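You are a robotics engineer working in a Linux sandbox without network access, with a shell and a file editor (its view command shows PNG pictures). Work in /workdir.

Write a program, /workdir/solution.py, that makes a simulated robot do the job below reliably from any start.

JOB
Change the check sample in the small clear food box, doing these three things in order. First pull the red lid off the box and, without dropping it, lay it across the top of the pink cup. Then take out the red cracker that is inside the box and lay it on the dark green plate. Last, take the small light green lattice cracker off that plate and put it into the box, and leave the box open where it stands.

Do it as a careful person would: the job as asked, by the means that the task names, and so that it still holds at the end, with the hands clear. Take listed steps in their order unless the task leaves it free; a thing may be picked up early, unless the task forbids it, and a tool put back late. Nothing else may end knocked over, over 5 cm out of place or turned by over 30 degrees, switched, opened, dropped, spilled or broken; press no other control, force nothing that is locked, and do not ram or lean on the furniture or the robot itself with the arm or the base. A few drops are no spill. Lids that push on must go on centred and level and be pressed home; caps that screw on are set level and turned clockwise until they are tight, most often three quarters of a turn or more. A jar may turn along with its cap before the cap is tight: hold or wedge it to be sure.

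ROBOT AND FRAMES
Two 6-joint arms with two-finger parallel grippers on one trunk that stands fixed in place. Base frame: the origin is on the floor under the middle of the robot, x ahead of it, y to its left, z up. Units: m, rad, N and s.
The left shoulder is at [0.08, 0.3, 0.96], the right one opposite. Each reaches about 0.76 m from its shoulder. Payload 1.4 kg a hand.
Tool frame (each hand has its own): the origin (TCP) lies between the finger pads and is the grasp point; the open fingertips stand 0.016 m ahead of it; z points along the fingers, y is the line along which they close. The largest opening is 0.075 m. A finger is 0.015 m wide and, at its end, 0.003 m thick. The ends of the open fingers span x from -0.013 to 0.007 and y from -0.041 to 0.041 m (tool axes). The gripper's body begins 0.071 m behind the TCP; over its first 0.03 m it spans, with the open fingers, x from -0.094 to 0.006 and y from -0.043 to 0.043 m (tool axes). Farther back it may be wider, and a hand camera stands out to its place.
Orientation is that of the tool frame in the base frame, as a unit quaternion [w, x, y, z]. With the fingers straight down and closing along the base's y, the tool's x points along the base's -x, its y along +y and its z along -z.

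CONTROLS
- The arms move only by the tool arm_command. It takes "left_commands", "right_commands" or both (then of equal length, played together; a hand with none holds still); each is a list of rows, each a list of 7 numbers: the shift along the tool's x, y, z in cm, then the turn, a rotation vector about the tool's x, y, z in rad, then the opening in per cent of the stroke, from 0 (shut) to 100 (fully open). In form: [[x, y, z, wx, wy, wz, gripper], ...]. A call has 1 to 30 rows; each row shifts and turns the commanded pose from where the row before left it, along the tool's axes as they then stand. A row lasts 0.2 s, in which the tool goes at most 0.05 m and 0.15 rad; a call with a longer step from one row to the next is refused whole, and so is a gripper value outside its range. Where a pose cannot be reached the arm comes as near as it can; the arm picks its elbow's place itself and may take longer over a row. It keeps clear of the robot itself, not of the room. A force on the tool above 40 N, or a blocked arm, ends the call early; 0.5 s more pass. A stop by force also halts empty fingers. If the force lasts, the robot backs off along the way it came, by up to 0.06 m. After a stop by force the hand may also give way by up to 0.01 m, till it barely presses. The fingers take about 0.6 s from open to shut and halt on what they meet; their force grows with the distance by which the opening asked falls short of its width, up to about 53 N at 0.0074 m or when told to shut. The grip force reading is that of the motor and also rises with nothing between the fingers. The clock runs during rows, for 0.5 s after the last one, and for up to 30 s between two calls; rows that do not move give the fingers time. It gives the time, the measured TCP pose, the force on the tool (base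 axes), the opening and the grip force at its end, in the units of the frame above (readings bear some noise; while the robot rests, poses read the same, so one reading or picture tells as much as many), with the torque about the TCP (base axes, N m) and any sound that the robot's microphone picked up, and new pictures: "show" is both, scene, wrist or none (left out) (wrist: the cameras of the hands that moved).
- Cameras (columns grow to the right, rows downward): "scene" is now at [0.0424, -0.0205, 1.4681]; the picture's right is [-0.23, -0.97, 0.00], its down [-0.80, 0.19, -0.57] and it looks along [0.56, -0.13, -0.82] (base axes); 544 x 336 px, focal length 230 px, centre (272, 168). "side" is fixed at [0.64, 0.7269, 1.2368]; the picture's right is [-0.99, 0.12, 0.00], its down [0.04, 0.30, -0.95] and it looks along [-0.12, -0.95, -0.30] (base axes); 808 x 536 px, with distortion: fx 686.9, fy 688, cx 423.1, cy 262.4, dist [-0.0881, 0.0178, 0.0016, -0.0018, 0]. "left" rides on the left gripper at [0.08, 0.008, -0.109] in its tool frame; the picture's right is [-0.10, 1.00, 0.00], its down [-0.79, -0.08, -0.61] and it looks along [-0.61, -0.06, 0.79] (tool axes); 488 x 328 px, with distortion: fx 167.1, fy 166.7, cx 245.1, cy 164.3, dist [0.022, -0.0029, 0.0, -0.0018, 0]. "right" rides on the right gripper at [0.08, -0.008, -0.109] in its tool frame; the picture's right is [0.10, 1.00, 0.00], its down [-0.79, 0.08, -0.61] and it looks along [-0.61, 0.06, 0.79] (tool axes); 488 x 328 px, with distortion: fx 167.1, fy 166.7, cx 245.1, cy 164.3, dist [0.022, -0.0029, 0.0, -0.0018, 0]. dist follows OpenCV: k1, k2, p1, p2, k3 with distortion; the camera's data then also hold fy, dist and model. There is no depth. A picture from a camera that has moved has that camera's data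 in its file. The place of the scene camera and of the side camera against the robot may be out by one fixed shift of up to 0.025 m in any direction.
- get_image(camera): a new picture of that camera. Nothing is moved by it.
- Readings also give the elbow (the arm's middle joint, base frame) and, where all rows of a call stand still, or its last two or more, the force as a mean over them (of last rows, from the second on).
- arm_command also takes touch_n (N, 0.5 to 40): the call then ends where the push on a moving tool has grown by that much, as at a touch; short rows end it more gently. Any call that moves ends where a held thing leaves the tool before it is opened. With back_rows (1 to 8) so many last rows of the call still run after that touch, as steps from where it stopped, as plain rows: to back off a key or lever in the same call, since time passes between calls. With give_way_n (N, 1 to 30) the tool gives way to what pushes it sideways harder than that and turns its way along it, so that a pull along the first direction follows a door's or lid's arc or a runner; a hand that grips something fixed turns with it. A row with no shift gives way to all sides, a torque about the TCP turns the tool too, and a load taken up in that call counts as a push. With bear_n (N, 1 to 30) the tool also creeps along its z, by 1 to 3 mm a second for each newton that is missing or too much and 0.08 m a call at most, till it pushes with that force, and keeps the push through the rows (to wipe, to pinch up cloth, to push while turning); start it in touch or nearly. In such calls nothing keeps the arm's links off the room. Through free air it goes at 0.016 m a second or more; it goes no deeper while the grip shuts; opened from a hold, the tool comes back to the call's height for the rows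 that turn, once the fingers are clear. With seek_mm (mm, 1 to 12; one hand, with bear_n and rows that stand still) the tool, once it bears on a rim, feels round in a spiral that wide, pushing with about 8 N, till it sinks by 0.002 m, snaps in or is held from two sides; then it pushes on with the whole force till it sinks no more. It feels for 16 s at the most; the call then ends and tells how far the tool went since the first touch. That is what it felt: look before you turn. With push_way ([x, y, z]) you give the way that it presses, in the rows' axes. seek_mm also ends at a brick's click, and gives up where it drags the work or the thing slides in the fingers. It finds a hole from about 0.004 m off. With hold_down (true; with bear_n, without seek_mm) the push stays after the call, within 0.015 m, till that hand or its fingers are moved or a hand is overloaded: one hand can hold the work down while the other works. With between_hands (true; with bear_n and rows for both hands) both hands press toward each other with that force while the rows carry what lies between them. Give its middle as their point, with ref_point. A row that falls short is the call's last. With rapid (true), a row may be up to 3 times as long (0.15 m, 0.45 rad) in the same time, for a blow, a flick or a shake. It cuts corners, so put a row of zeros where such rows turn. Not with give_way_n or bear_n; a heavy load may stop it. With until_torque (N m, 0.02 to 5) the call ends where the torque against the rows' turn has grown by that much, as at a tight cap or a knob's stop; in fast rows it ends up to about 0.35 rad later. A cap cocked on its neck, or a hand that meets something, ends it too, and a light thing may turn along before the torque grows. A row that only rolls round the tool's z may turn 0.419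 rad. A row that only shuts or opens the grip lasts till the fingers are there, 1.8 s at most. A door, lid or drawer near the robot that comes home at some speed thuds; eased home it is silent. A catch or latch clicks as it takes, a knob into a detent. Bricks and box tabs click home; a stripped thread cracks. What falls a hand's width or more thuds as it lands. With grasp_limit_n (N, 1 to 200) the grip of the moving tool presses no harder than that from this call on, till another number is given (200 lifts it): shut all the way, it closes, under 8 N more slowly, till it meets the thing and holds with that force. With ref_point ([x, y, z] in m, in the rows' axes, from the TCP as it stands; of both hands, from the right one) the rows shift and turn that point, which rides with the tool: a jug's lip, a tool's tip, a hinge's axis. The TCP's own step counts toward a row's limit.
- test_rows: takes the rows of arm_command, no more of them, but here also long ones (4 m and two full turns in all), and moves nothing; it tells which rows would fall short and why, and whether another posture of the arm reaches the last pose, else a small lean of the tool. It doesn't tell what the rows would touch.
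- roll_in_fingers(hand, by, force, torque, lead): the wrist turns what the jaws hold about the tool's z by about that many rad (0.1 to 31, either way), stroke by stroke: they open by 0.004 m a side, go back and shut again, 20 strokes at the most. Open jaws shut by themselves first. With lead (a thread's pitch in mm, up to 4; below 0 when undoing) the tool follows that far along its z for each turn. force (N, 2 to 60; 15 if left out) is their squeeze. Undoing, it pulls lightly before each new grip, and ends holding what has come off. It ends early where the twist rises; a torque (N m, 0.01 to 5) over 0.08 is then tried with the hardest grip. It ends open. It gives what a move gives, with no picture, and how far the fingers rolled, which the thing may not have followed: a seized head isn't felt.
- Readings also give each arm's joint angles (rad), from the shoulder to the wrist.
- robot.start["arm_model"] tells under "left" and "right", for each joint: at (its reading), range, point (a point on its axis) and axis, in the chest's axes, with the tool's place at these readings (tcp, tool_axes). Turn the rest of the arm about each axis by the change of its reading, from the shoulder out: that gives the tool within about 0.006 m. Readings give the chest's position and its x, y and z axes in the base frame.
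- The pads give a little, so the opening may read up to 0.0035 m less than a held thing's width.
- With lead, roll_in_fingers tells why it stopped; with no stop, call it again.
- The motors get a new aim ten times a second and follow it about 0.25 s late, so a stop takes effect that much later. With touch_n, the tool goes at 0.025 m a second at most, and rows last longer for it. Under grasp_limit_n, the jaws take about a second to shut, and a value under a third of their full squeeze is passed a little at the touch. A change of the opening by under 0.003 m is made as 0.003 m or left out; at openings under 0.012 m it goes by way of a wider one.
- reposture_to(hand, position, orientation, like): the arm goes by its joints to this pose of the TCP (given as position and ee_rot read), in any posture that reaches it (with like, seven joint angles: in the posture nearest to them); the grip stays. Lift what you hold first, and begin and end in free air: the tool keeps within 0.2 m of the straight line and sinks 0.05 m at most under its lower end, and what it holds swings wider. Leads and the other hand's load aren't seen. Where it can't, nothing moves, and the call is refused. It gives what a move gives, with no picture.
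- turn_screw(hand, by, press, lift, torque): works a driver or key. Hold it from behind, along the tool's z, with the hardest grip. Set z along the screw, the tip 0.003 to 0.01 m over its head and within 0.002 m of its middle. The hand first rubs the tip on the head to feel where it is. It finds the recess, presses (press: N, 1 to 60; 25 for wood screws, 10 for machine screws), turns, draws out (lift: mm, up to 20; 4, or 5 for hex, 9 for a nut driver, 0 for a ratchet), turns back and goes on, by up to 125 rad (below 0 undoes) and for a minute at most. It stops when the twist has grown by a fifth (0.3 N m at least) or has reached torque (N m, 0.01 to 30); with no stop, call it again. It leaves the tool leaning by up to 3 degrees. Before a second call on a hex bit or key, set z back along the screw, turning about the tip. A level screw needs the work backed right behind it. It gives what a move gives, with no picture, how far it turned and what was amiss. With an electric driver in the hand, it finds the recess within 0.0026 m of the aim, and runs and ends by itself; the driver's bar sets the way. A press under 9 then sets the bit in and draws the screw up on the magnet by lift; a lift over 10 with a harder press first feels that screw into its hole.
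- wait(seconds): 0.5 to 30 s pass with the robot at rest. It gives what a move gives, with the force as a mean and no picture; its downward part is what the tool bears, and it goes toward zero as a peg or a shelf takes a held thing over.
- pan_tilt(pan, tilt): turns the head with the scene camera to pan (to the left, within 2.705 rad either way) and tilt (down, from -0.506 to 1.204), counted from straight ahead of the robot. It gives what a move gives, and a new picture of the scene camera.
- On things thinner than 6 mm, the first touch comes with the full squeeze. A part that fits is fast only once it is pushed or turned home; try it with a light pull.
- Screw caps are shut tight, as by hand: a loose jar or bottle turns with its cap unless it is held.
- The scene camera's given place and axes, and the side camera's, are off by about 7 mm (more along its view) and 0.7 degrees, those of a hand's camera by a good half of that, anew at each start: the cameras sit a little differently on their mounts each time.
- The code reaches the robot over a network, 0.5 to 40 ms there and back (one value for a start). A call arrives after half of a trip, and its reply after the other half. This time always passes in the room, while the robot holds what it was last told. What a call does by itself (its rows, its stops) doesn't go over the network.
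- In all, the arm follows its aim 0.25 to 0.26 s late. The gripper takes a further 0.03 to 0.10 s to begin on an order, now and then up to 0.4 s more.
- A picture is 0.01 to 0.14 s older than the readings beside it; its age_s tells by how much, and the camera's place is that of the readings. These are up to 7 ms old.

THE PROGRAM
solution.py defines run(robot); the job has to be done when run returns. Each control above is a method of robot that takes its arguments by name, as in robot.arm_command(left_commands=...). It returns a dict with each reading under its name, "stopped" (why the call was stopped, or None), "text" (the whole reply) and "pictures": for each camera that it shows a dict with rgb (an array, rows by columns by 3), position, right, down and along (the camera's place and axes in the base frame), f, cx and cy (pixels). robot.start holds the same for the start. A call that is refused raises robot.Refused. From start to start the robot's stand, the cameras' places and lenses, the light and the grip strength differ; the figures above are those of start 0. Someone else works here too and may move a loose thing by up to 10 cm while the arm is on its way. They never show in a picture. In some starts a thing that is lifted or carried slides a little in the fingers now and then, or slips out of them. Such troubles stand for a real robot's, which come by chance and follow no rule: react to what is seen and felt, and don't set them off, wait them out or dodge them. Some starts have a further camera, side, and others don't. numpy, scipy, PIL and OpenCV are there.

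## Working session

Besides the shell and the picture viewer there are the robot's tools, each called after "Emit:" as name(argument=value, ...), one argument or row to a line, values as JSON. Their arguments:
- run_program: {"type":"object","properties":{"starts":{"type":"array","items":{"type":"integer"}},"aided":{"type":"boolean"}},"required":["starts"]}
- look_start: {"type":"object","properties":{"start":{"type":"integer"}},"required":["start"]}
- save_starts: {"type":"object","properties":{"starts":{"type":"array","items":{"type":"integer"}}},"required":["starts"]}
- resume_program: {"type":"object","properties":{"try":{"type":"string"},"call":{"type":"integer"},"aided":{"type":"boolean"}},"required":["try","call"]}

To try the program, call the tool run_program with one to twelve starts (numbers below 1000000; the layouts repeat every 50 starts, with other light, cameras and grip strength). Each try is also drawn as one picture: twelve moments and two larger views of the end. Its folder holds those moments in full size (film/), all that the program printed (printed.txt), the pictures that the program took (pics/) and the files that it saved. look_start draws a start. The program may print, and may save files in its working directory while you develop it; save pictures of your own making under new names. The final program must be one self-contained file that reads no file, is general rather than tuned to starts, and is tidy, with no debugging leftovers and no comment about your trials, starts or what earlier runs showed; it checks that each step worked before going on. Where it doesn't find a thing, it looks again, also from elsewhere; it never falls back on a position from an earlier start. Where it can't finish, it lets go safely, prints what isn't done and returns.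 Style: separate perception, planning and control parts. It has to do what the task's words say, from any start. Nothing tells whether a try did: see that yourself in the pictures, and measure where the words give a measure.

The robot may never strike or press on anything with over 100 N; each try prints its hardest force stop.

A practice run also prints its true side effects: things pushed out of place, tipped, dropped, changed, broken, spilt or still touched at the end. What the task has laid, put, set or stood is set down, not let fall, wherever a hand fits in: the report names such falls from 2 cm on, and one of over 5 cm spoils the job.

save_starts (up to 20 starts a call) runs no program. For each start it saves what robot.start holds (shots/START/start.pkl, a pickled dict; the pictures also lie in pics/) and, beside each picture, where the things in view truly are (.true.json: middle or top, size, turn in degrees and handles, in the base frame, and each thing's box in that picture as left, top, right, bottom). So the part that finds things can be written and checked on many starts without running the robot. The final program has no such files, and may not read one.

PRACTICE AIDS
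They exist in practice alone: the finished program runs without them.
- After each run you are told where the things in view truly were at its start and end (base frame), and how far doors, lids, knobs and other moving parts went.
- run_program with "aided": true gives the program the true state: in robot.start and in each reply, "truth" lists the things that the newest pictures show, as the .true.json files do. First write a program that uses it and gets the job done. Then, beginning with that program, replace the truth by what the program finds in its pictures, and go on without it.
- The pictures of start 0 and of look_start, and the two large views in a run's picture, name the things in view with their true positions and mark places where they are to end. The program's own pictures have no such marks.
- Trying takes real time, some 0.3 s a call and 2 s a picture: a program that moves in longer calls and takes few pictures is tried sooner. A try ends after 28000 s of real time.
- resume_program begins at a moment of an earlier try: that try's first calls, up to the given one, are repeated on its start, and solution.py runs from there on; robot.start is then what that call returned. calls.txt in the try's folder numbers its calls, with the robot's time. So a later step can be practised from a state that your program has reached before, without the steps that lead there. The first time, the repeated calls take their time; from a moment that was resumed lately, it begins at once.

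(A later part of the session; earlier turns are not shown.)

View /workdir/view/a.png

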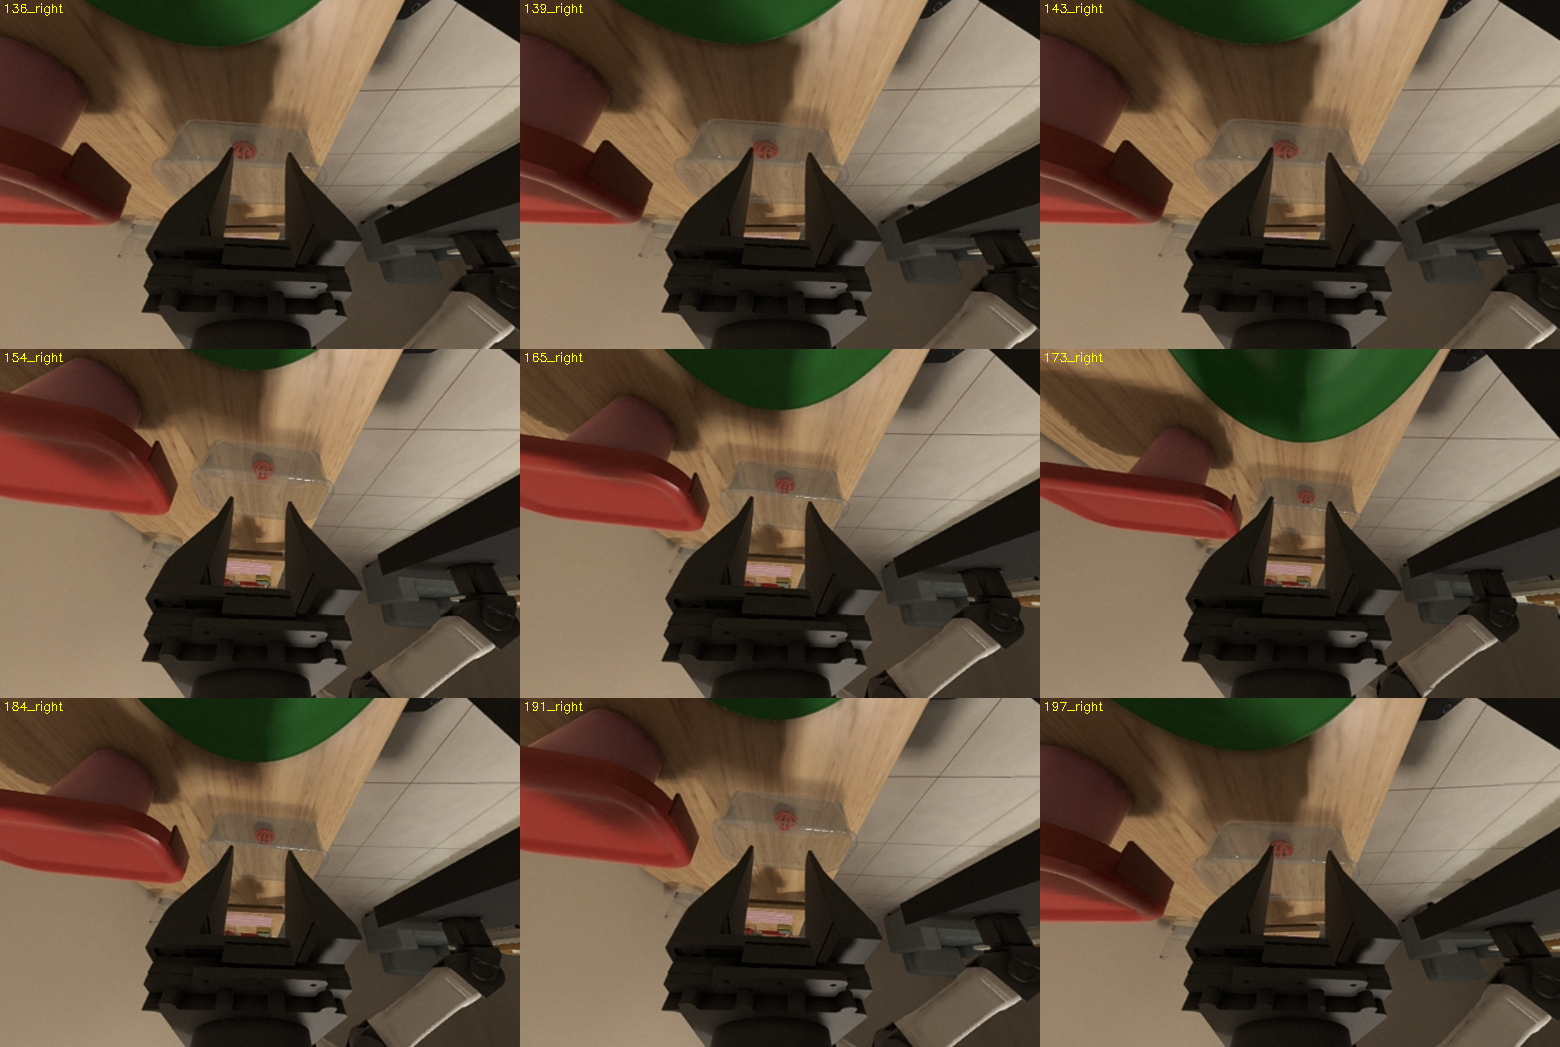

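```bash
cd /workdir && wc -l src/*.py && cat src/a_geometry.py src/c_planning.py
```

```text
  175 src/a_geometry.py
  356 src/b_perception.py
  165 src/c_planning.py
  137 src/d_control.py
  407 src/e_job.py
   86 src/z_dev.py
 1326 total
"""Change the check sample in the clear food box.

The box is too light to stay down when its lid is pulled, and only its very bottom is narrow
enough for the jaws. So the left hand lifts it a little by the edge of the lid, the right hand
takes it by the bottom, and the two pull. The left hand lays the lid on the cup; the right hand
sets the box back and exchanges the crackers.

Parts: geometry, shapes, perception, planning, control, and the steps of the job.
Lengths are in metres; angles are in degrees unless they belong to joints or rotation vectors.
"""
from itertools import chain, product

import cv2
import numpy as np
from scipy.ndimage import map_coordinates
from scipy.optimize import least_squares
from scipy.spatial.transform import Rotation


class Trouble(Exception):
    """A step of the job could not be done."""


# ------------------------------------------------------------------------------------ geometry

X, Y, UP = np.eye(3)


def rotation(vector):
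    return Rotation.from_rotvec(vector).as_matrix()


def rotation_vector(matrix):
    return Rotation.from_matrix(matrix).as_rotvec()


def about(axis, degrees):
    return rotation(np.asarray(axis) * np.radians(degrees))


def length(vector):
    return float(np.linalg.norm(vector))


class Pose:
    """A place p and axes R. pose @ other chains poses or carries points out of the pose's frame."""

    def __init__(self, p=(0, 0, 0), R=np.eye(3)):
        self.p, self.R = np.array(p, float), np.array(R, float)

    def __matmul__(self, other):
        if isinstance(other, Pose):
            return Pose(self @ other.p, self.R @ other.R)
        return np.asarray(other, float) @ self.R.T + self.p

    def inverse(self):
        return Pose(-self.R.T @ self.p, self.R.T)

    def shifted(self, shift):
        return Pose(self.p + shift, self.R)

    def turned(self, turn, pivot=None):
        pivot = self.p if pivot is None else pivot
        return Pose(pivot + turn @ (self.p - pivot), turn @ self.R)

    def nudged(self, step, pivot=None):
        """Turned by the rotation vector step[3:] about the pivot, then shifted by step[:3]."""
        return self.turned(rotation(step[3:]), pivot).shifted(step[:3])

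    def step_to(self, other):
        return np.r_[other.p - self.p, rotation_vector(other.R @ self.R.T)]

    @property
    def yaw(self):
        return float(np.degrees(np.arctan2(self.R[1, 0], self.R[0, 0])))

    @property
    def lean(self):
        return float(np.degrees(np.arccos(min(1.0, self.R[2, 2]))))


def upright(place, yaw=0.0):
    return Pose(place, about(UP, yaw))


def tool_axes(heading, dip, roll=0.0):
    """Fingers toward the heading and dipped below level; at roll 0 the camera is underneath."""
    level = np.array([-UP, Y, X]).T
    return about(UP, heading) @ about(Y, dip) @ about(X, roll) @ level


# -------------------------------------------------------------------------------------- shapes

LID_MIDDLE, LID_CEILING = 0.0595, 0.0615   # its rim and its inside, over the bottom of the shut box
BOX_HEIGHT, BOX_FLOOR = 0.061, 0.004
PLATE_RADIUS = 0.1
CUP_RADIUS, CUP_HEIGHT = 0.0363, 0.1
CRACKER_MIDDLE = 0.009                     # over what it lies on
STROKE = 0.075
FINGERTIP = np.array([0.0065, 0, 0.016])   # between the fingers' ends, on the camera's side


def ring(radius, z, count=32):
    angle = np.arange(count) * 2 * np.pi / count
    return np.c_[radius * np.cos(angle), radius * np.sin(angle), np.full(count, z)]


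def rounded(half_length, half_width, radius, z):
    points = []
    for quarter, (sx, sy) in enumerate([(1, 1), (-1, 1), (-1, -1), (1, -1)]):
        for angle in (quarter + np.arange(4) / 3) * np.pi / 2:
            points.append([sx * (half_length - radius) + radius * np.cos(angle),
                           sy * (half_width - radius) + radius * np.sin(angle), z])
    return np.array(points)


def block(xs, ys, zs):
    return np.array([[x, y, z] for x in xs for y in ys for z in zs])


class Thing:
    """A coloured solid made of convex parts. Its covers hide its outline but add none."""

    def __init__(self, name, colour, parts, covers=(), round_=True):
        self.name, self.colour, self.round = name, colour, round_
        self.parts, self.covers = parts, list(covers)
        self.pose = None


def make_lid():
    """The lid, with its origin where the middle of the shut box's bottom is."""
    body = np.vstack([rounded(0.0825, 0.0485, 0.025, 0.0515), rounded(0.0825, 0.0485, 0.025, 0.0665),
                      rounded(0.0815, 0.0475, 0.024, 0.0675)])
    flaps = [block((side * 0.082, side * 0.0845), (-0.027, 0.027), (0.0415, 0.0645))
             for side in (1, -1)]
    return Thing("red lid", "red", [body] + flaps, round_=False)


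def make_box():
    walls = np.vstack([rounded(0.072, 0.037, 0.02, 0.001), rounded(0.076, 0.041, 0.021, 0.054)])
    flange = np.vstack([rounded(0.081, 0.045, 0.024, z) for z in (0.054, BOX_HEIGHT)])
    return Thing("clear box", "clear", [walls, flange], round_=False)


def make_cup():
    return Thing("pink cup", "pink", [np.vstack([ring(CUP_RADIUS, CUP_HEIGHT), ring(0.028, 0.002)])])


def make_plate():
    return Thing("green plate", "green", [np.vstack([ring(PLATE_RADIUS, 0.02, 48), ring(0.05, 0)])])


FINGER_CUTS = [(0.0140, -0.006, 0.0015), (0.0110, -0.008, 0.0025), (-0.013, -0.027, 0.0058),
               (-0.060, -0.080, 0.028)]    # z along the finger, x of its sloped edge, thickness


def make_fingers(opening):
    def piece(cuts, side):
        return np.vstack([block((FINGERTIP[0], x), (side * opening / 2, side * (opening / 2 + t)), (z,))
                          for z, x, t in cuts])
    return Thing("fingers", "black", [piece(FINGER_CUTS[:3], side) for side in (-1, 1)],
                 covers=[piece(FINGER_CUTS[2:], side) for side in (-1, 1)])


def hand_points(opening):
    """Points on the edges of the fingers, the gripper's body and the camera, in tool axes."""
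    cuts = np.array(FINGER_CUTS)[::-1].T
    z = np.linspace(cuts[0, 0], cuts[0, -1], 38)
    slope, thickness = np.interp(z, cuts[0], cuts[1]), np.interp(z, cuts[0], cuts[2])
    fingers = [np.c_[x, side * (opening / 2 + t), z] for side in (1, -1)
               for x, t in ((np.full_like(z, FINGERTIP[0]), thickness), (slope, 0.4 * thickness))]
    body = block(np.linspace(-0.094, 0.006, 11), np.linspace(-0.05, 0.05, 11), (-0.071, -0.086, -0.101))
    camera = block((0.065, 0.095), (-0.02, 0.02), (-0.095, -0.125))
    return np.vstack(fingers + [body, camera])

# ------------------------------------------------------------------------------------ planning

JOINTS = [0, 1, 3, 4, 5, 6]                      # the readings that belong to real joints
STIFFNESS = np.array([80, 80, 80, 10, 10, 10])   # N m per rad
STICTION = np.array([4.5, 10, 6.5, 11, 9, 8]) * 1e-3   # rad that a joint trails its command


class Linkage:
    """The kinematics of one arm, as its motors read them."""

    def __init__(self, model, chest):
        self.chest = chest
        self.rest = np.array(model["at"])[JOINTS]
        self.low, self.high = np.array(model["range"])[JOINTS].T
        self.points = np.array(model["point"])[JOINTS]
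        axes = np.array(model["axis"])[JOINTS]
        self.axes = axes / np.linalg.norm(axes, axis=1, keepdims=True)
        self.tool = Pose(model["tcp"], Rotation.from_matrix(np.array(model["tool_axes"]).T).as_matrix())

    def chain(self, q):
        """The tool's pose and its Jacobian."""
        link, axes, points = self.chest, [], []
        for axis, point, turn in zip(self.axes, self.points, rotation(self.axes * (q - self.rest)[:, None])):
            axes.append(link.R @ axis)
            points.append(link @ point)
            link = link @ Pose(point - turn @ point, turn)
        tool = link @ self.tool
        return tool, np.vstack([np.cross(axes, tool.p - points).T, np.transpose(axes)])

    def pose(self, q):
        return self.chain(q)[0]

    def within(self, q, margin):
        return np.clip(q, self.low + margin, self.high - margin)

    def solve(self, goal, near, margin=0.03):
        """The joint angles that come nearest to the goal, and by how much they miss it."""
        weights = np.array([1, 1, 1, 0.05, 0.05, 0.05])
        result = least_squares(lambda q: weights * goal.step_to(self.pose(q)), self.within(near, margin + 1e-3),
                               lambda q: weights[:, None] * self.chain(q)[1],
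                               bounds=(self.low + margin, self.high - margin), max_nfev=40)
        return result.x, length(result.fun)

    def freedom(self, goal, near):
        """How far the joints stay from their ends at the goal; below zero if it is out of reach."""
        q, miss = self.solve(goal, near, 0.0)
        return min((q - self.low).min(), (self.high - q).min()) - 50 * miss

    def yielding(self, q, force, point):
        """How far the commanded angles must lead for the tool to exert a force at a point of it."""
        tool, jacobian = self.chain(q)
        return jacobian.T @ np.r_[force, np.cross(tool.R @ point, force)] / STIFFNESS


LEVEL_POSTURE = np.array([0, 1.1, 1.6, -1.2, 0.4, 1.5])       # left hand level, jaws one above the other
CAMERA_UP_POSTURE = np.array([1, 0.9, 1.5, 0.6, 2.4, -1.7])   # right hand rolled, its camera on top
DOWN_POSTURE = np.array([0.5, 0.9, 1.2, 0.9, 1.4, -0.5])      # right hand pointing down
HANDOVER_HEIGHT = 0.032
NEAREST_CLASP = 0.415                        # with the box any nearer, the right wrist meets the trunk
CLASP_SPOT = np.array([-0.040, 0, 0.004])    # fingertips on the box, just past its bevelled corners
CRACKER_OPENING = 0.043


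def at_fingertips(place, axes):
    return Pose(np.asarray(place) - axes @ FINGERTIP, axes)


def drawn_back(pose, distance):
    return pose.shifted(-distance * pose.R[:, 2])


def pinch_pose(box, heading, dip, gap=0.0, height=0.0):
    """The left hand at the long edge of the lid, its fingertips a gap away from the box's wall."""
    return box @ at_fingertips([-0.03, 0.041 + gap, LID_MIDDLE + height], tool_axes(heading, dip, -90))


def clasp_pose(box, back=0.0, height=0.0, dip=42):
    """The right hand at the near end of the box, with its jaws on either side of the bottom."""
    return box @ at_fingertips(CLASP_SPOT + [-back, 0, height], tool_axes(0, dip, 180))


def plan_lookout(right, place):
    """A pose from which the right hand, camera on top, overlooks a box at that place."""
    poses = [clasp_pose(upright(place - 0.03 * Y, yaw), 0.055, 0.125, 34) for yaw in range(0, -44, -4)]
    return max(poses, key=lambda pose: min(0.1, right.freedom(pose, CAMERA_UP_POSTURE)))


def plan_clasp(right, home, height):
    """The pose of the box nearest to home, at that height, in which the right hand can hold it."""
    options = [(x, yaw) for x in (0, -0.02, -0.04, -0.07, -0.1) for yaw in range(0, -42, -2)]
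    for x, yaw in sorted(options, key=lambda o: -300 * o[0] + abs(o[1])):
        place = np.maximum(home.p + [x, 0, height], [NEAREST_CLASP + 0.3 * height, -np.inf, 0])
        box = upright(place, home.yaw + yaw)
        if right.freedom(clasp_pose(box), CAMERA_UP_POSTURE) > (0.1 if height else 0.04):
            return box
    raise Trouble("the right hand cannot reach the box")


def plan_pinch(left, box, handover):
    """Heading and dip at the lid: as square and level as the left wrist allows, then and at the handover."""
    def bend(heading):
        q, _ = left.solve(pinch_pose(handover, heading, 0), LEVEL_POSTURE)
        return q[4] if q[3] < 0 else 0
    heading = max(range(-78, -57, 4), key=lambda heading: min(0.22, bend(heading)))
    return heading, max((2, 4, 6), key=lambda dip: min(0, left.freedom(pinch_pose(box, heading, dip), LEVEL_POSTURE)))


def gap_to(thing, points):
    """How far the points stay from the block that bounds a thing; below zero inside it."""
    corners, local = np.vstack(thing.parts), thing.pose.inverse() @ points
    return np.maximum(corners.min(0) - local, local - corners.max(0)).max(1).min()


def gap_to_walls(box, points):
    """How far the points that are inside the open box stay from its flaring walls."""
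    x, y, z = abs(box.pose.inverse() @ points).T
    gaps = np.minimum.reduce([0.035 - y, 0.07 - x, (0.083 - x - y) / np.sqrt(2)]) + 0.004 * z / BOX_HEIGHT
    return gaps[z < BOX_HEIGHT + 0.002].min()


def lid_on_cup(cup, yaw, height=0.0):
    return upright(cup.p + (CUP_HEIGHT - LID_CEILING + height) * UP, yaw)


def plan_lid_yaw(left, grip, room):
    """The turn of the lid on the cup that the left arm reaches well, with its hand clear of the box."""
    def merit(yaw):
        hand = lid_on_cup(room.cup.pose, yaw) @ grip
        freedom = min(left.freedom(hand.shifted(height * UP), LEVEL_POSTURE) for height in (0, 0.03))
        return min(freedom, 0.12) + 10 * min(gap_to(room.box, hand @ hand_points(0.034)), 0.015) - 2e-4 * abs(yaw)
    return max(range(-30, 61, 5), key=merit)


def plan_reach(right, place, room):
    """The right hand with its fingertips round a place on some floor, clear of everything else."""
    inside, hand = room.in_box(place), hand_points(CRACKER_OPENING)
    heading = 90 + room.box.pose.yaw if inside else 75
    turns = (0, -8, -16, 8) if inside else (0, -20, 20, -40, -60)
    options = []
    for turn, dip, lean, aside in product(turns, range(86, 53, -4), (0, 7), (0, 0.004, -0.004, 0.007, -0.007)):
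        axes = about(about(UP, heading) @ X, -lean) @ tool_axes(heading + turn, dip)
        pose = Pose(place + 0.003 * UP + about(UP, heading + turn) @ X * aside - 0.014 * axes[:, 2], axes)
        points = pose @ hand
        gap = min(gap_to_walls(room.box, points) if inside else gap_to(room.box, points),
                  gap_to(room.lid, points) - 0.005, gap_to(room.cup, points) - 0.005)
        cost = 0.003 * lean + 0.0005 * abs(turn) + 0.002 * abs(dip - 70) + 12 * abs(aside)
        options.append((25 * min(gap, 0.007) - cost, pose))
    options.sort(key=lambda option: -option[0])
    best = (-np.inf, None)
    for merit, pose in options:
        if merit < best[0]:
            break
        merit += 0.5 * min(0, right.freedom(pose, DOWN_POSTURE) - 0.4)
        best = max(best, (merit, pose), key=lambda option: option[0])
    return best[1]


def plan_spot_on_plate(room, taken):
    """A place on the plate's floor, away from what lies there already and from the cup."""
    spots = room.plate.pose.p + np.vstack([ring(0.025, 0, 12), ring(0.045, 0, 12)])
    merit = lambda spot: (min(length((spot - taken)[:2]), 0.045) + 0.3 * min(length(spot - room.cup.pose.p), 0.2)
                          - 0.05 * length(spot - room.box.pose.p))
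    spot = max(spots, key=merit)
    return np.r_[spot[:2], room.floor_under(spot)]
```

```bash
cd /workdir && cat src/b_perception.py
```

```text
# ---------------------------------------------------------------------------------- perception

def leeway(xy=0.0, z=0.0, lean=0.0, yaw=0.0):
    """How far a pose is expected to be off, as spreads of its six parts."""
    return np.r_[xy, xy, z, np.radians([lean, lean, yaw])]


FIXED = leeway()


class View:
    """A picture, the pose of its camera, and for each colour how much a pixel speaks for it."""

    def __init__(self, picture):
        u, _, v = np.linalg.svd(np.c_[picture["right"], picture["down"], picture["along"]])
        self.pose = Pose(picture["position"], u @ v)
        self.focal = np.array([picture["f"], picture.get("fy", picture["f"])])
        self.centre = np.array([picture["cx"], picture["cy"]]) - 0.5
        self.distortion = np.array(picture.get("dist", np.zeros(5)), float)
        self.rgb = picture["rgb"].astype(np.float32)
        self.smooth = cv2.GaussianBlur(self.rgb, (0, 0), 0.7) + 4
        warm = np.log(self.smooth[..., 0] / self.smooth[..., 1])
        blue = np.log(self.smooth[..., 2] / self.smooth[..., 1])
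        value = self.smooth.max(2)
        tint = warm + 0.8 * blue     # alike for wood, walls and greys, whatever the light
        plain = (abs(tint) < 0.3) & (value > 40) & (value < 240)
        self.tint = tint - (np.median(tint[plain]) if plain.any() else 0)
        depth = warm - 1.8 * blue
        red, green = (self.tint > 0.5) & (depth > 0.85), self.tint < -0.55
        hand = (value < 66) & (np.ptp(self.smooth, axis=2) < 22) & (abs(self.tint) < 0.3)
        evidence = {"red": red, "pink": (self.tint > 0.28) & (depth < 0.8), "green": green,
                    "black": -1.8 * np.log(value),
                    "clear": 6 * (blue - warm)}      # clear plastic pales the wood behind it
        hidden = {"red": hand, "pink": hand | red, "green": hand | red, "black": np.zeros_like(hand),
                  "clear": hand | (abs(self.tint) > 0.2)}
        self.evidence = {colour: image.astype(np.float32) for colour, image in evidence.items()}
        self.hidden = {colour: image.astype(np.float32) for colour, image in hidden.items()}

    def project(self, points):
        """Pixels of points that are given in the camera's frame."""
        depth = np.maximum(points[..., 2], 1e-3)
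        x, y = points[..., 0] / depth, points[..., 1] / depth
        k1, k2, p1, p2, _ = self.distortion
        r2 = np.minimum(x * x + y * y, 5)
        bend = 1 + k1 * r2 + k2 * r2 * r2
        return np.stack([x * bend + 2 * p1 * x * y + p2 * (r2 + 2 * x * x),
                         y * bend + 2 * p2 * x * y + p1 * (r2 + 2 * y * y)], -1) * self.focal + self.centre

    def on_level(self, pixels, height):
        """Where the rays through the pixels meet a level plane."""
        flat = (np.asarray(pixels, float).reshape(-1, 1, 2) - self.centre) / self.focal
        flat = cv2.undistortPoints(flat, np.eye(3), self.distortion)[:, 0]
        rays = np.c_[flat, np.ones(len(flat))] @ self.pose.R.T
        return self.pose.p + rays * ((height - self.pose.p[2]) / np.minimum(rays[:, 2:], -1e-3))

    def shows(self, pixels):
        return np.all((pixels > 1) & (pixels < np.array(self.rgb.shape[1::-1]) - 2), -1)

    def blobs(self, mask, least):
        """The pixels of each connected patch of a mask, largest first."""
        count, labels, stats, _ = cv2.connectedComponentsWithStats(mask.astype(np.uint8))
        order = sorted(range(1, count), key=lambda k: -stats[k, cv2.CC_STAT_AREA])
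        return [np.argwhere(labels == k)[:, ::-1] for k in order if stats[k, cv2.CC_STAT_AREA] >= least]


def sample(image, pixels):
    return map_coordinates(image, [pixels[..., 1], pixels[..., 0]], order=1, mode="nearest")


def outline(view, camera, thing, pose, spacing=2.5):
    """Points of a thing (in its own frame) on its silhouette, their pixels and outward normals."""
    seen_from = camera.inverse() @ pose
    flat = lambda points: (100 * points[:, :2] / points[:, 2:]).astype(np.float32)
    solids = [solid[(seen_from @ solid)[:, 2] > 0.015] for solid in thing.parts + thing.covers]
    loops = {k: solid[cv2.convexHull(flat(seen_from @ solid), returnPoints=False).ravel()]
             for k, solid in enumerate(solids) if len(solid) > 3}
    points, ways = [np.zeros((0, 3))], [np.zeros((0, 3))]
    for k in range(len(thing.parts)):
        if k not in loops:
            continue
        loop = np.vstack([loops[k], loops[k][:1]])
        corners = view.project(seen_from @ loop)
        lengths = np.linalg.norm(np.diff(np.clip(corners, -50, 650), axis=0), axis=1) + 1e-6
        if len(solids[k]) < len(thing.parts[k]):      # the edge along which it was cut off is none of its own
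            depth = (seen_from @ loop)[:, 2]
            lengths[np.maximum(depth[1:], depth[:-1]) < 0.05] = 1e-6
        run = np.r_[0, np.cumsum(lengths)]
        at = np.arange(0.5, run[-1], max(spacing, run[-1] / 200))
        edge = np.searchsorted(run, at) - 1
        way = loop[edge + 1] - loop[edge]
        here = loop[edge] + way * ((at - run[edge]) / lengths[edge])[:, None]
        others = [flat(seen_from @ other) for m, other in loops.items() if m != k]
        bare = [all(cv2.pointPolygonTest(other, tuple(spot), True) < -0.5 for other in others)
                for spot in flat(seen_from @ here).tolist()]
        points.append(here[bare])
        ways.append(way[bare])
    points, ways = np.vstack(points), np.vstack(ways)
    pixels = view.project(seen_from @ points)
    along = view.project(seen_from @ (points + 1e-3 * ways)) - pixels
    along /= np.linalg.norm(along, axis=1, keepdims=True) + 1e-12
    return points, pixels, np.c_[along[:, 1], -along[:, 0]]


def in_sight(view, colour, pixels, margin):
    """Which points of an outline are in the picture, with nothing in front on either side."""
    hidden = view.hidden[colour]
    return view.shows(pixels) & (sample(hidden, pixels - margin) + sample(hidden, pixels + margin) < 0.5)


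def find_edges(view, colour, pixels, normals, reach):
    """How far along each normal the colour ends; NaN where it doesn't, or where that is hidden."""
    offsets = np.arange(-reach - 3, reach + 3.1, 0.5)
    lines = pixels[:, None] + offsets[:, None] * normals[:, None]
    evidence = sample(view.evidence[colour], lines)
    fall = np.zeros_like(evidence)
    for k in (1, 2, 3):
        fall[:, 6:-6] += (evidence[:, 6 - k:-6 - k] - evidence[:, 6 + k:k - 6]) / 3
    edge = (fall > (0.3 if colour == "clear" else 0.55)) & (fall >= np.roll(fall, 1, 1)) & (fall >= np.roll(fall, -1, 1))
    shown = view.shows(lines)
    edge &= np.roll(shown, 5, 1) & np.roll(shown, -5, 1) & in_sight(view, colour, lines, 2.5 * normals[:, None])
    nearest = np.clip(np.where(edge, abs(offsets), np.inf).argmin(1), 6, len(offsets) - 7)
    across = lines[np.arange(len(lines))[:, None], nearest[:, None] + np.arange(-5, 6)]
    layers = [view.evidence[colour]] if colour == "clear" else np.moveaxis(view.rgb, 2, 0)
    profile = np.stack([sample(layer, across) for layer in layers], -1)
    outside = profile[:, -2:].mean(1)
    contrast = profile[:, :2].mean(1) - outside
    share = np.einsum("nsc,nc->ns", profile - outside[:, None], contrast) / ((contrast ** 2).sum(1)[:, None] + 1e-6)
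    return np.where(edge.any(1), offsets[nearest] - 2.75 + 0.5 * np.clip(share, 0, 1).sum(1), np.nan)


def search(view, thing, pose, radius, step, yaws=(0,), axes=(X, Y)):
    """The pose on a grid round the given one at which the outline parts the colour best.

    Returns it with the share of the outline that does; hidden parts count little.
    """
    ticks = np.arange(-round(radius / step), round(radius / step) + 1) * step
    shifts = np.array([a * axes[0] + b * axes[1] for a in ticks for b in ticks])
    best = (pose, 0.0)
    for yaw in yaws:
        turned = pose.turned(about(UP, yaw))
        points, _, normals = outline(view, view.pose, thing, turned)
        if len(points) < 8:
            continue
        every = max(1, len(points) // 60)
        points, normals = points[::every], normals[::every]
        seen = view.pose.inverse() @ (turned @ points + shifts[:, None])
        pixels = view.project(seen)
        margin = (1.5 + 0.7 * step * view.focal[0] / np.maximum(seen[..., 2:], 0.03)) * normals
        evidence, visible = view.evidence[thing.colour], in_sight(view, thing.colour, pixels, margin)
        fall = sample(evidence, pixels - margin) - sample(evidence, pixels + margin)
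        score = (np.clip(fall, 0, 1) * visible).mean(1) / (0.5 + 0.5 * visible.mean(1))
        rank = score - 0.02 * np.linalg.norm(shifts, axis=1) / radius - 1e-4 * abs(yaw)
        if rank.max() > best[1]:
            best = (turned.shifted(shifts[rank.argmax()]), float(rank.max()))
    return best


class Guess:
    """A thing in a fit: its expected pose, its leeway, and afterwards how well it was seen."""

    def __init__(self, thing, leeway_, start=None):
        self.thing, self.leeway = thing, leeway_
        self.expected = thing.pose
        self.pose = thing.pose if start is None else start
        self.support = 0.0


def fit(view, guesses, camera_leeway=FIXED, pivot=None, reaches=(12, 6, 3, 2)):
    """Moves the camera and the things till their outlines lie on the picture's edges.

    Returns the camera's correction, as a step about the pivot.
    """
    spread = np.concatenate([camera_leeway] + [g.leeway for g in guesses])
    free = np.flatnonzero(spread)
    steps = np.concatenate([np.zeros(6)] + [g.expected.step_to(g.pose) for g in guesses])

    def poses(steps):
        return view.pose.nudged(steps[:6], pivot), [g.expected.nudged(s) for g, s in
                                                    zip(guesses, steps[6:].reshape(-1, 6))]

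    def misfits(steps):
        camera, placed = poses(steps)
        return [((view.project(camera.inverse() @ pose @ points) - pixels) * normals).sum(1)
                for pose, (points, pixels, normals, _) in zip(placed, marks)]

    for reach in reaches:
        camera, placed = poses(steps)
        marks = []
        for guess, pose in zip(guesses, placed):
            points, pixels, normals = outline(view, camera, guess.thing, pose)
            offsets = find_edges(view, guess.thing.colour, pixels, normals, reach)
            found = np.isfinite(offsets)
            marks.append((points[found], (pixels + offsets[:, None] * normals)[found], normals[found],
                          max(25, in_sight(view, guess.thing.colour, pixels, 2.5 * normals).sum())))
        for _ in range(4):
            misfit = np.concatenate(misfits(steps))
            slopes = np.stack([np.concatenate(misfits(steps + 1e-5 * unit)) - misfit
                               for unit in np.eye(len(steps))[free]], 1) / 1e-5
            weighted = slopes.T / (1 + (misfit / max(0.5, reach / 4)) ** 2)
            strain = np.where(free < 6, 0, steps[free] / spread[free])
            prior = 2 / spread[free] ** 2 / (1 + (strain / 2) ** 2)
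            steps[free] -= np.linalg.solve(weighted @ slopes + np.diag(prior),
                                           weighted @ misfit + prior * steps[free])
    for guess, pose, misfit, mark in zip(guesses, poses(steps)[1], misfits(steps), marks):
        guess.pose, guess.support = pose, float((abs(misfit) < 1.2).sum() / mark[3])
    view.pose = view.pose.nudged(steps[:6], pivot)
    return steps[:6]


def find_own_fingers(view, opening):
    """For a view in tool axes: how far the fingers lie from their due place, and how well seen."""
    fingers = make_fingers(opening)
    fingers.pose = Pose()
    start, _ = search(view, fingers, fingers.pose, 0.012, 0.0015, axes=view.pose.R.T[:2])
    guess = Guess(fingers, leeway(xy=0.006, z=0.006), start)
    fit(view, [guess], reaches=(4, 3, 2))
    return guess.pose.p, guess.support


def find_other_fingers(view, tool, opening, radius):
    """The shift that puts the other hand's fingers where they are seen at the lid, or None."""
    fingers = make_fingers(opening)
    fingers.pose = tool
    start, _ = search(view, fingers, tool, radius, 0.0015)
    guess = Guess(fingers, leeway(xy=radius, z=0.002), start)
    fit(view, [guess], reaches=(4, 3, 2))
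    return guess.pose.p - tool.p if guess.support > 0.5 else None


def survey(view, lid, cup, plate):
    """Finds the three things and the height of their table in a picture from the head."""
    patches = view.blobs(view.evidence["green"] > 0, 300)
    if not patches:
        return False
    below = view.pose.p[2] - 1
    rim = view.on_level(patches[0], below)[:, :2].astype(np.float32)
    table = view.pose.p[2] - PLATE_RADIUS / cv2.minEnclosingCircle(rim)[1] - 0.02
    guesses = []
    for thing in (plate, lid, cup):
        middle = thing.parts[0][:, 2].mean()
        best = (None, 0.0)
        for patch in view.blobs(view.evidence[thing.colour] > 0, 60)[:5]:
            place = view.on_level(patch.mean(0), table + middle)[0] - middle * UP
            if guesses and length(place - guesses[0].pose.p) > 0.5:
                continue
            found = search(view, thing, upright(place), 0.03, 0.006, (0,) if thing.round else range(-90, 90, 10))
            best = max(best, found, key=lambda f: f[1])
        if best[1] < 0.5:
            return False
        thing.pose = best[0]
        guesses.append(Guess(thing, leeway(xy=0.05, yaw=0 if thing.round else 20)))
    rise = fit(view, guesses, leeway(z=0.05), reaches=(6, 3, 2))[:3]
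    for guess in guesses:
        guess.thing.pose = guess.pose.shifted(-rise)
    return min(g.support for g in guesses) > 0.45


def disc(size):
    return cv2.getStructuringElement(cv2.MORPH_ELLIPSE, (size, size))


def cracker_masks(view, colour):
    """Pixels that may belong to the cracker. On the plate, the green one is told by its light bars."""
    if colour == "red":
        return [view.tint > least + 2 / view.smooth.max(2) for least in (0.11, 0.3)]
    light = view.smooth[..., 1] + 10
    bars = light > 1.13 * cv2.morphologyEx(light, cv2.MORPH_OPEN, disc(11))
    return [view.tint < -0.11 - 2 / view.smooth.max(2), bars & (view.tint < -0.3)]


def find_crackers(view, colour, floor_under):
    """The places on the table, the plate or the box's floor where such a cracker is seen to lie."""
    places = []
    for mask in cracker_masks(view, colour):
        mask = cv2.morphologyEx(mask.astype(np.uint8), cv2.MORPH_OPEN, np.ones((2, 2), np.uint8))
        for patch in view.blobs(cv2.morphologyEx(mask, cv2.MORPH_CLOSE, disc(5)), 20):
            if len(patch) > 4000 or not view.shows(patch).all():
                continue
            hull = cv2.convexHull(patch.astype(np.float32))[:, 0] - 0.5
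            place = view.on_level(hull.mean(0), floor_under(view.pose.p))[0]
            rim = view.on_level(hull, floor_under(place) + CRACKER_MIDDLE)
            ray = (rim.mean(0) - view.pose.p) / length(rim.mean(0) - view.pose.p)
            across = np.cross(ray, UP) / length(np.cross(ray, UP))
            along = np.cross(UP, across)
            width, depth = np.ptp(rim @ across), np.ptp(rim @ along) * -ray[2]
            if 0.02 < width < 0.04 and 0.012 < depth < 0.04 and len(patch) > 0.55 * cv2.contourArea(hull):
                middle = sum(axis * ((rim @ axis).min() + (rim @ axis).max()) / 2 for axis in (across, along))
                if all(length(middle[:2] - other[:2]) > 0.02 for other in places):
                    places.append(middle + floor_under(middle) * UP)
    return places


class Room:
    """What is known of the things on the table, kept up to date from the cameras."""

    def __init__(self):
        self.lid, self.box, self.cup, self.plate = make_lid(), make_box(), make_cup(), make_plate()
        self.landmarks = [self.lid, self.plate, self.cup]     # what stands still and can be seen
        self.seen = set()

    @property
    def table(self):
        return self.plate.pose.p[2]

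    def in_box(self, place):
        return bool(np.all(abs(self.box.pose.inverse() @ place)[:2] < (0.075, 0.04)))

    def from_plate_middle(self, place):
        return length((place - self.plate.pose.p)[:2])

    def floor_under(self, place):
        radius = self.from_plate_middle(place)
        if radius < PLATE_RADIUS:
            return self.table + np.interp(radius, (0.02, 0.055, PLATE_RADIUS), (0.006, 0.009, 0.02))
        return self.table + (BOX_FLOOR if self.in_box(place) else 0)

    def update(self, view, camera_leeway, pivot, lid_leeway=None):
        """Fits the camera and the things in view to one another; returns the camera's correction.

        A lid that is being carried takes part with the leeway given for it.
        """
        guesses = [guess for guess in (self.locate(view, thing) for thing in self.landmarks) if guess]
        if lid_leeway is not None:
            start, score = search(view, self.lid, self.lid.pose, 0.032, 0.008, (-8, 0, 8))
            guesses += [Guess(self.lid, lid_leeway, start)] * (score > 0.15)
        step = fit(view, guesses, camera_leeway, pivot) if guesses else None
        self.seen = {guess.thing for guess in guesses if guess.support > 0.25}
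        for guess in guesses:
            if guess.thing in self.seen:
                guess.thing.pose = guess.pose
        return step if self.seen else np.zeros(6)

    @staticmethod
    def locate(view, thing):
        """A guess at where a thing stands: near its last place, or farther off if it was moved."""
        start, score = search(view, thing, thing.pose, 0.032, 0.008, (0,) if thing.round else (-8, 0, 8))
        if score < 0.7:
            yaws = (0,) if thing.round else range(-40, 41, 10)
            elsewhere, better = search(view, thing, thing.pose, 0.128, 0.008, yaws)
            if better > max(0.55, score + 0.15):
                return Guess(thing, leeway(xy=0.1, yaw=0 if thing.round else 30), elsewhere)
        return Guess(thing, leeway(xy=0.004, yaw=0 if thing.round else 4), start) if score > 0.2 else None

    def take_bearings(self, view, camera_leeway, pivot, things, radius):
        """Fits the camera alone to things whose poses are known; returns its correction or None."""
        first = things[0]
        shift = first.pose.p - search(view, first, first.pose, radius, radius / 6)[0].p if radius else np.zeros(3)
        view.pose = view.pose.shifted(shift)
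        guesses = [Guess(thing, FIXED) for thing in things]
        step = fit(view, guesses, camera_leeway, pivot + shift, (16, 10, 6, 4, 3, 2))
        return step + np.r_[shift, 0, 0, 0] if guesses[0].support > 0.3 else None

    def shift_all(self, shift):
        for thing in self.landmarks:
            thing.pose = thing.pose.shifted(shift)
```

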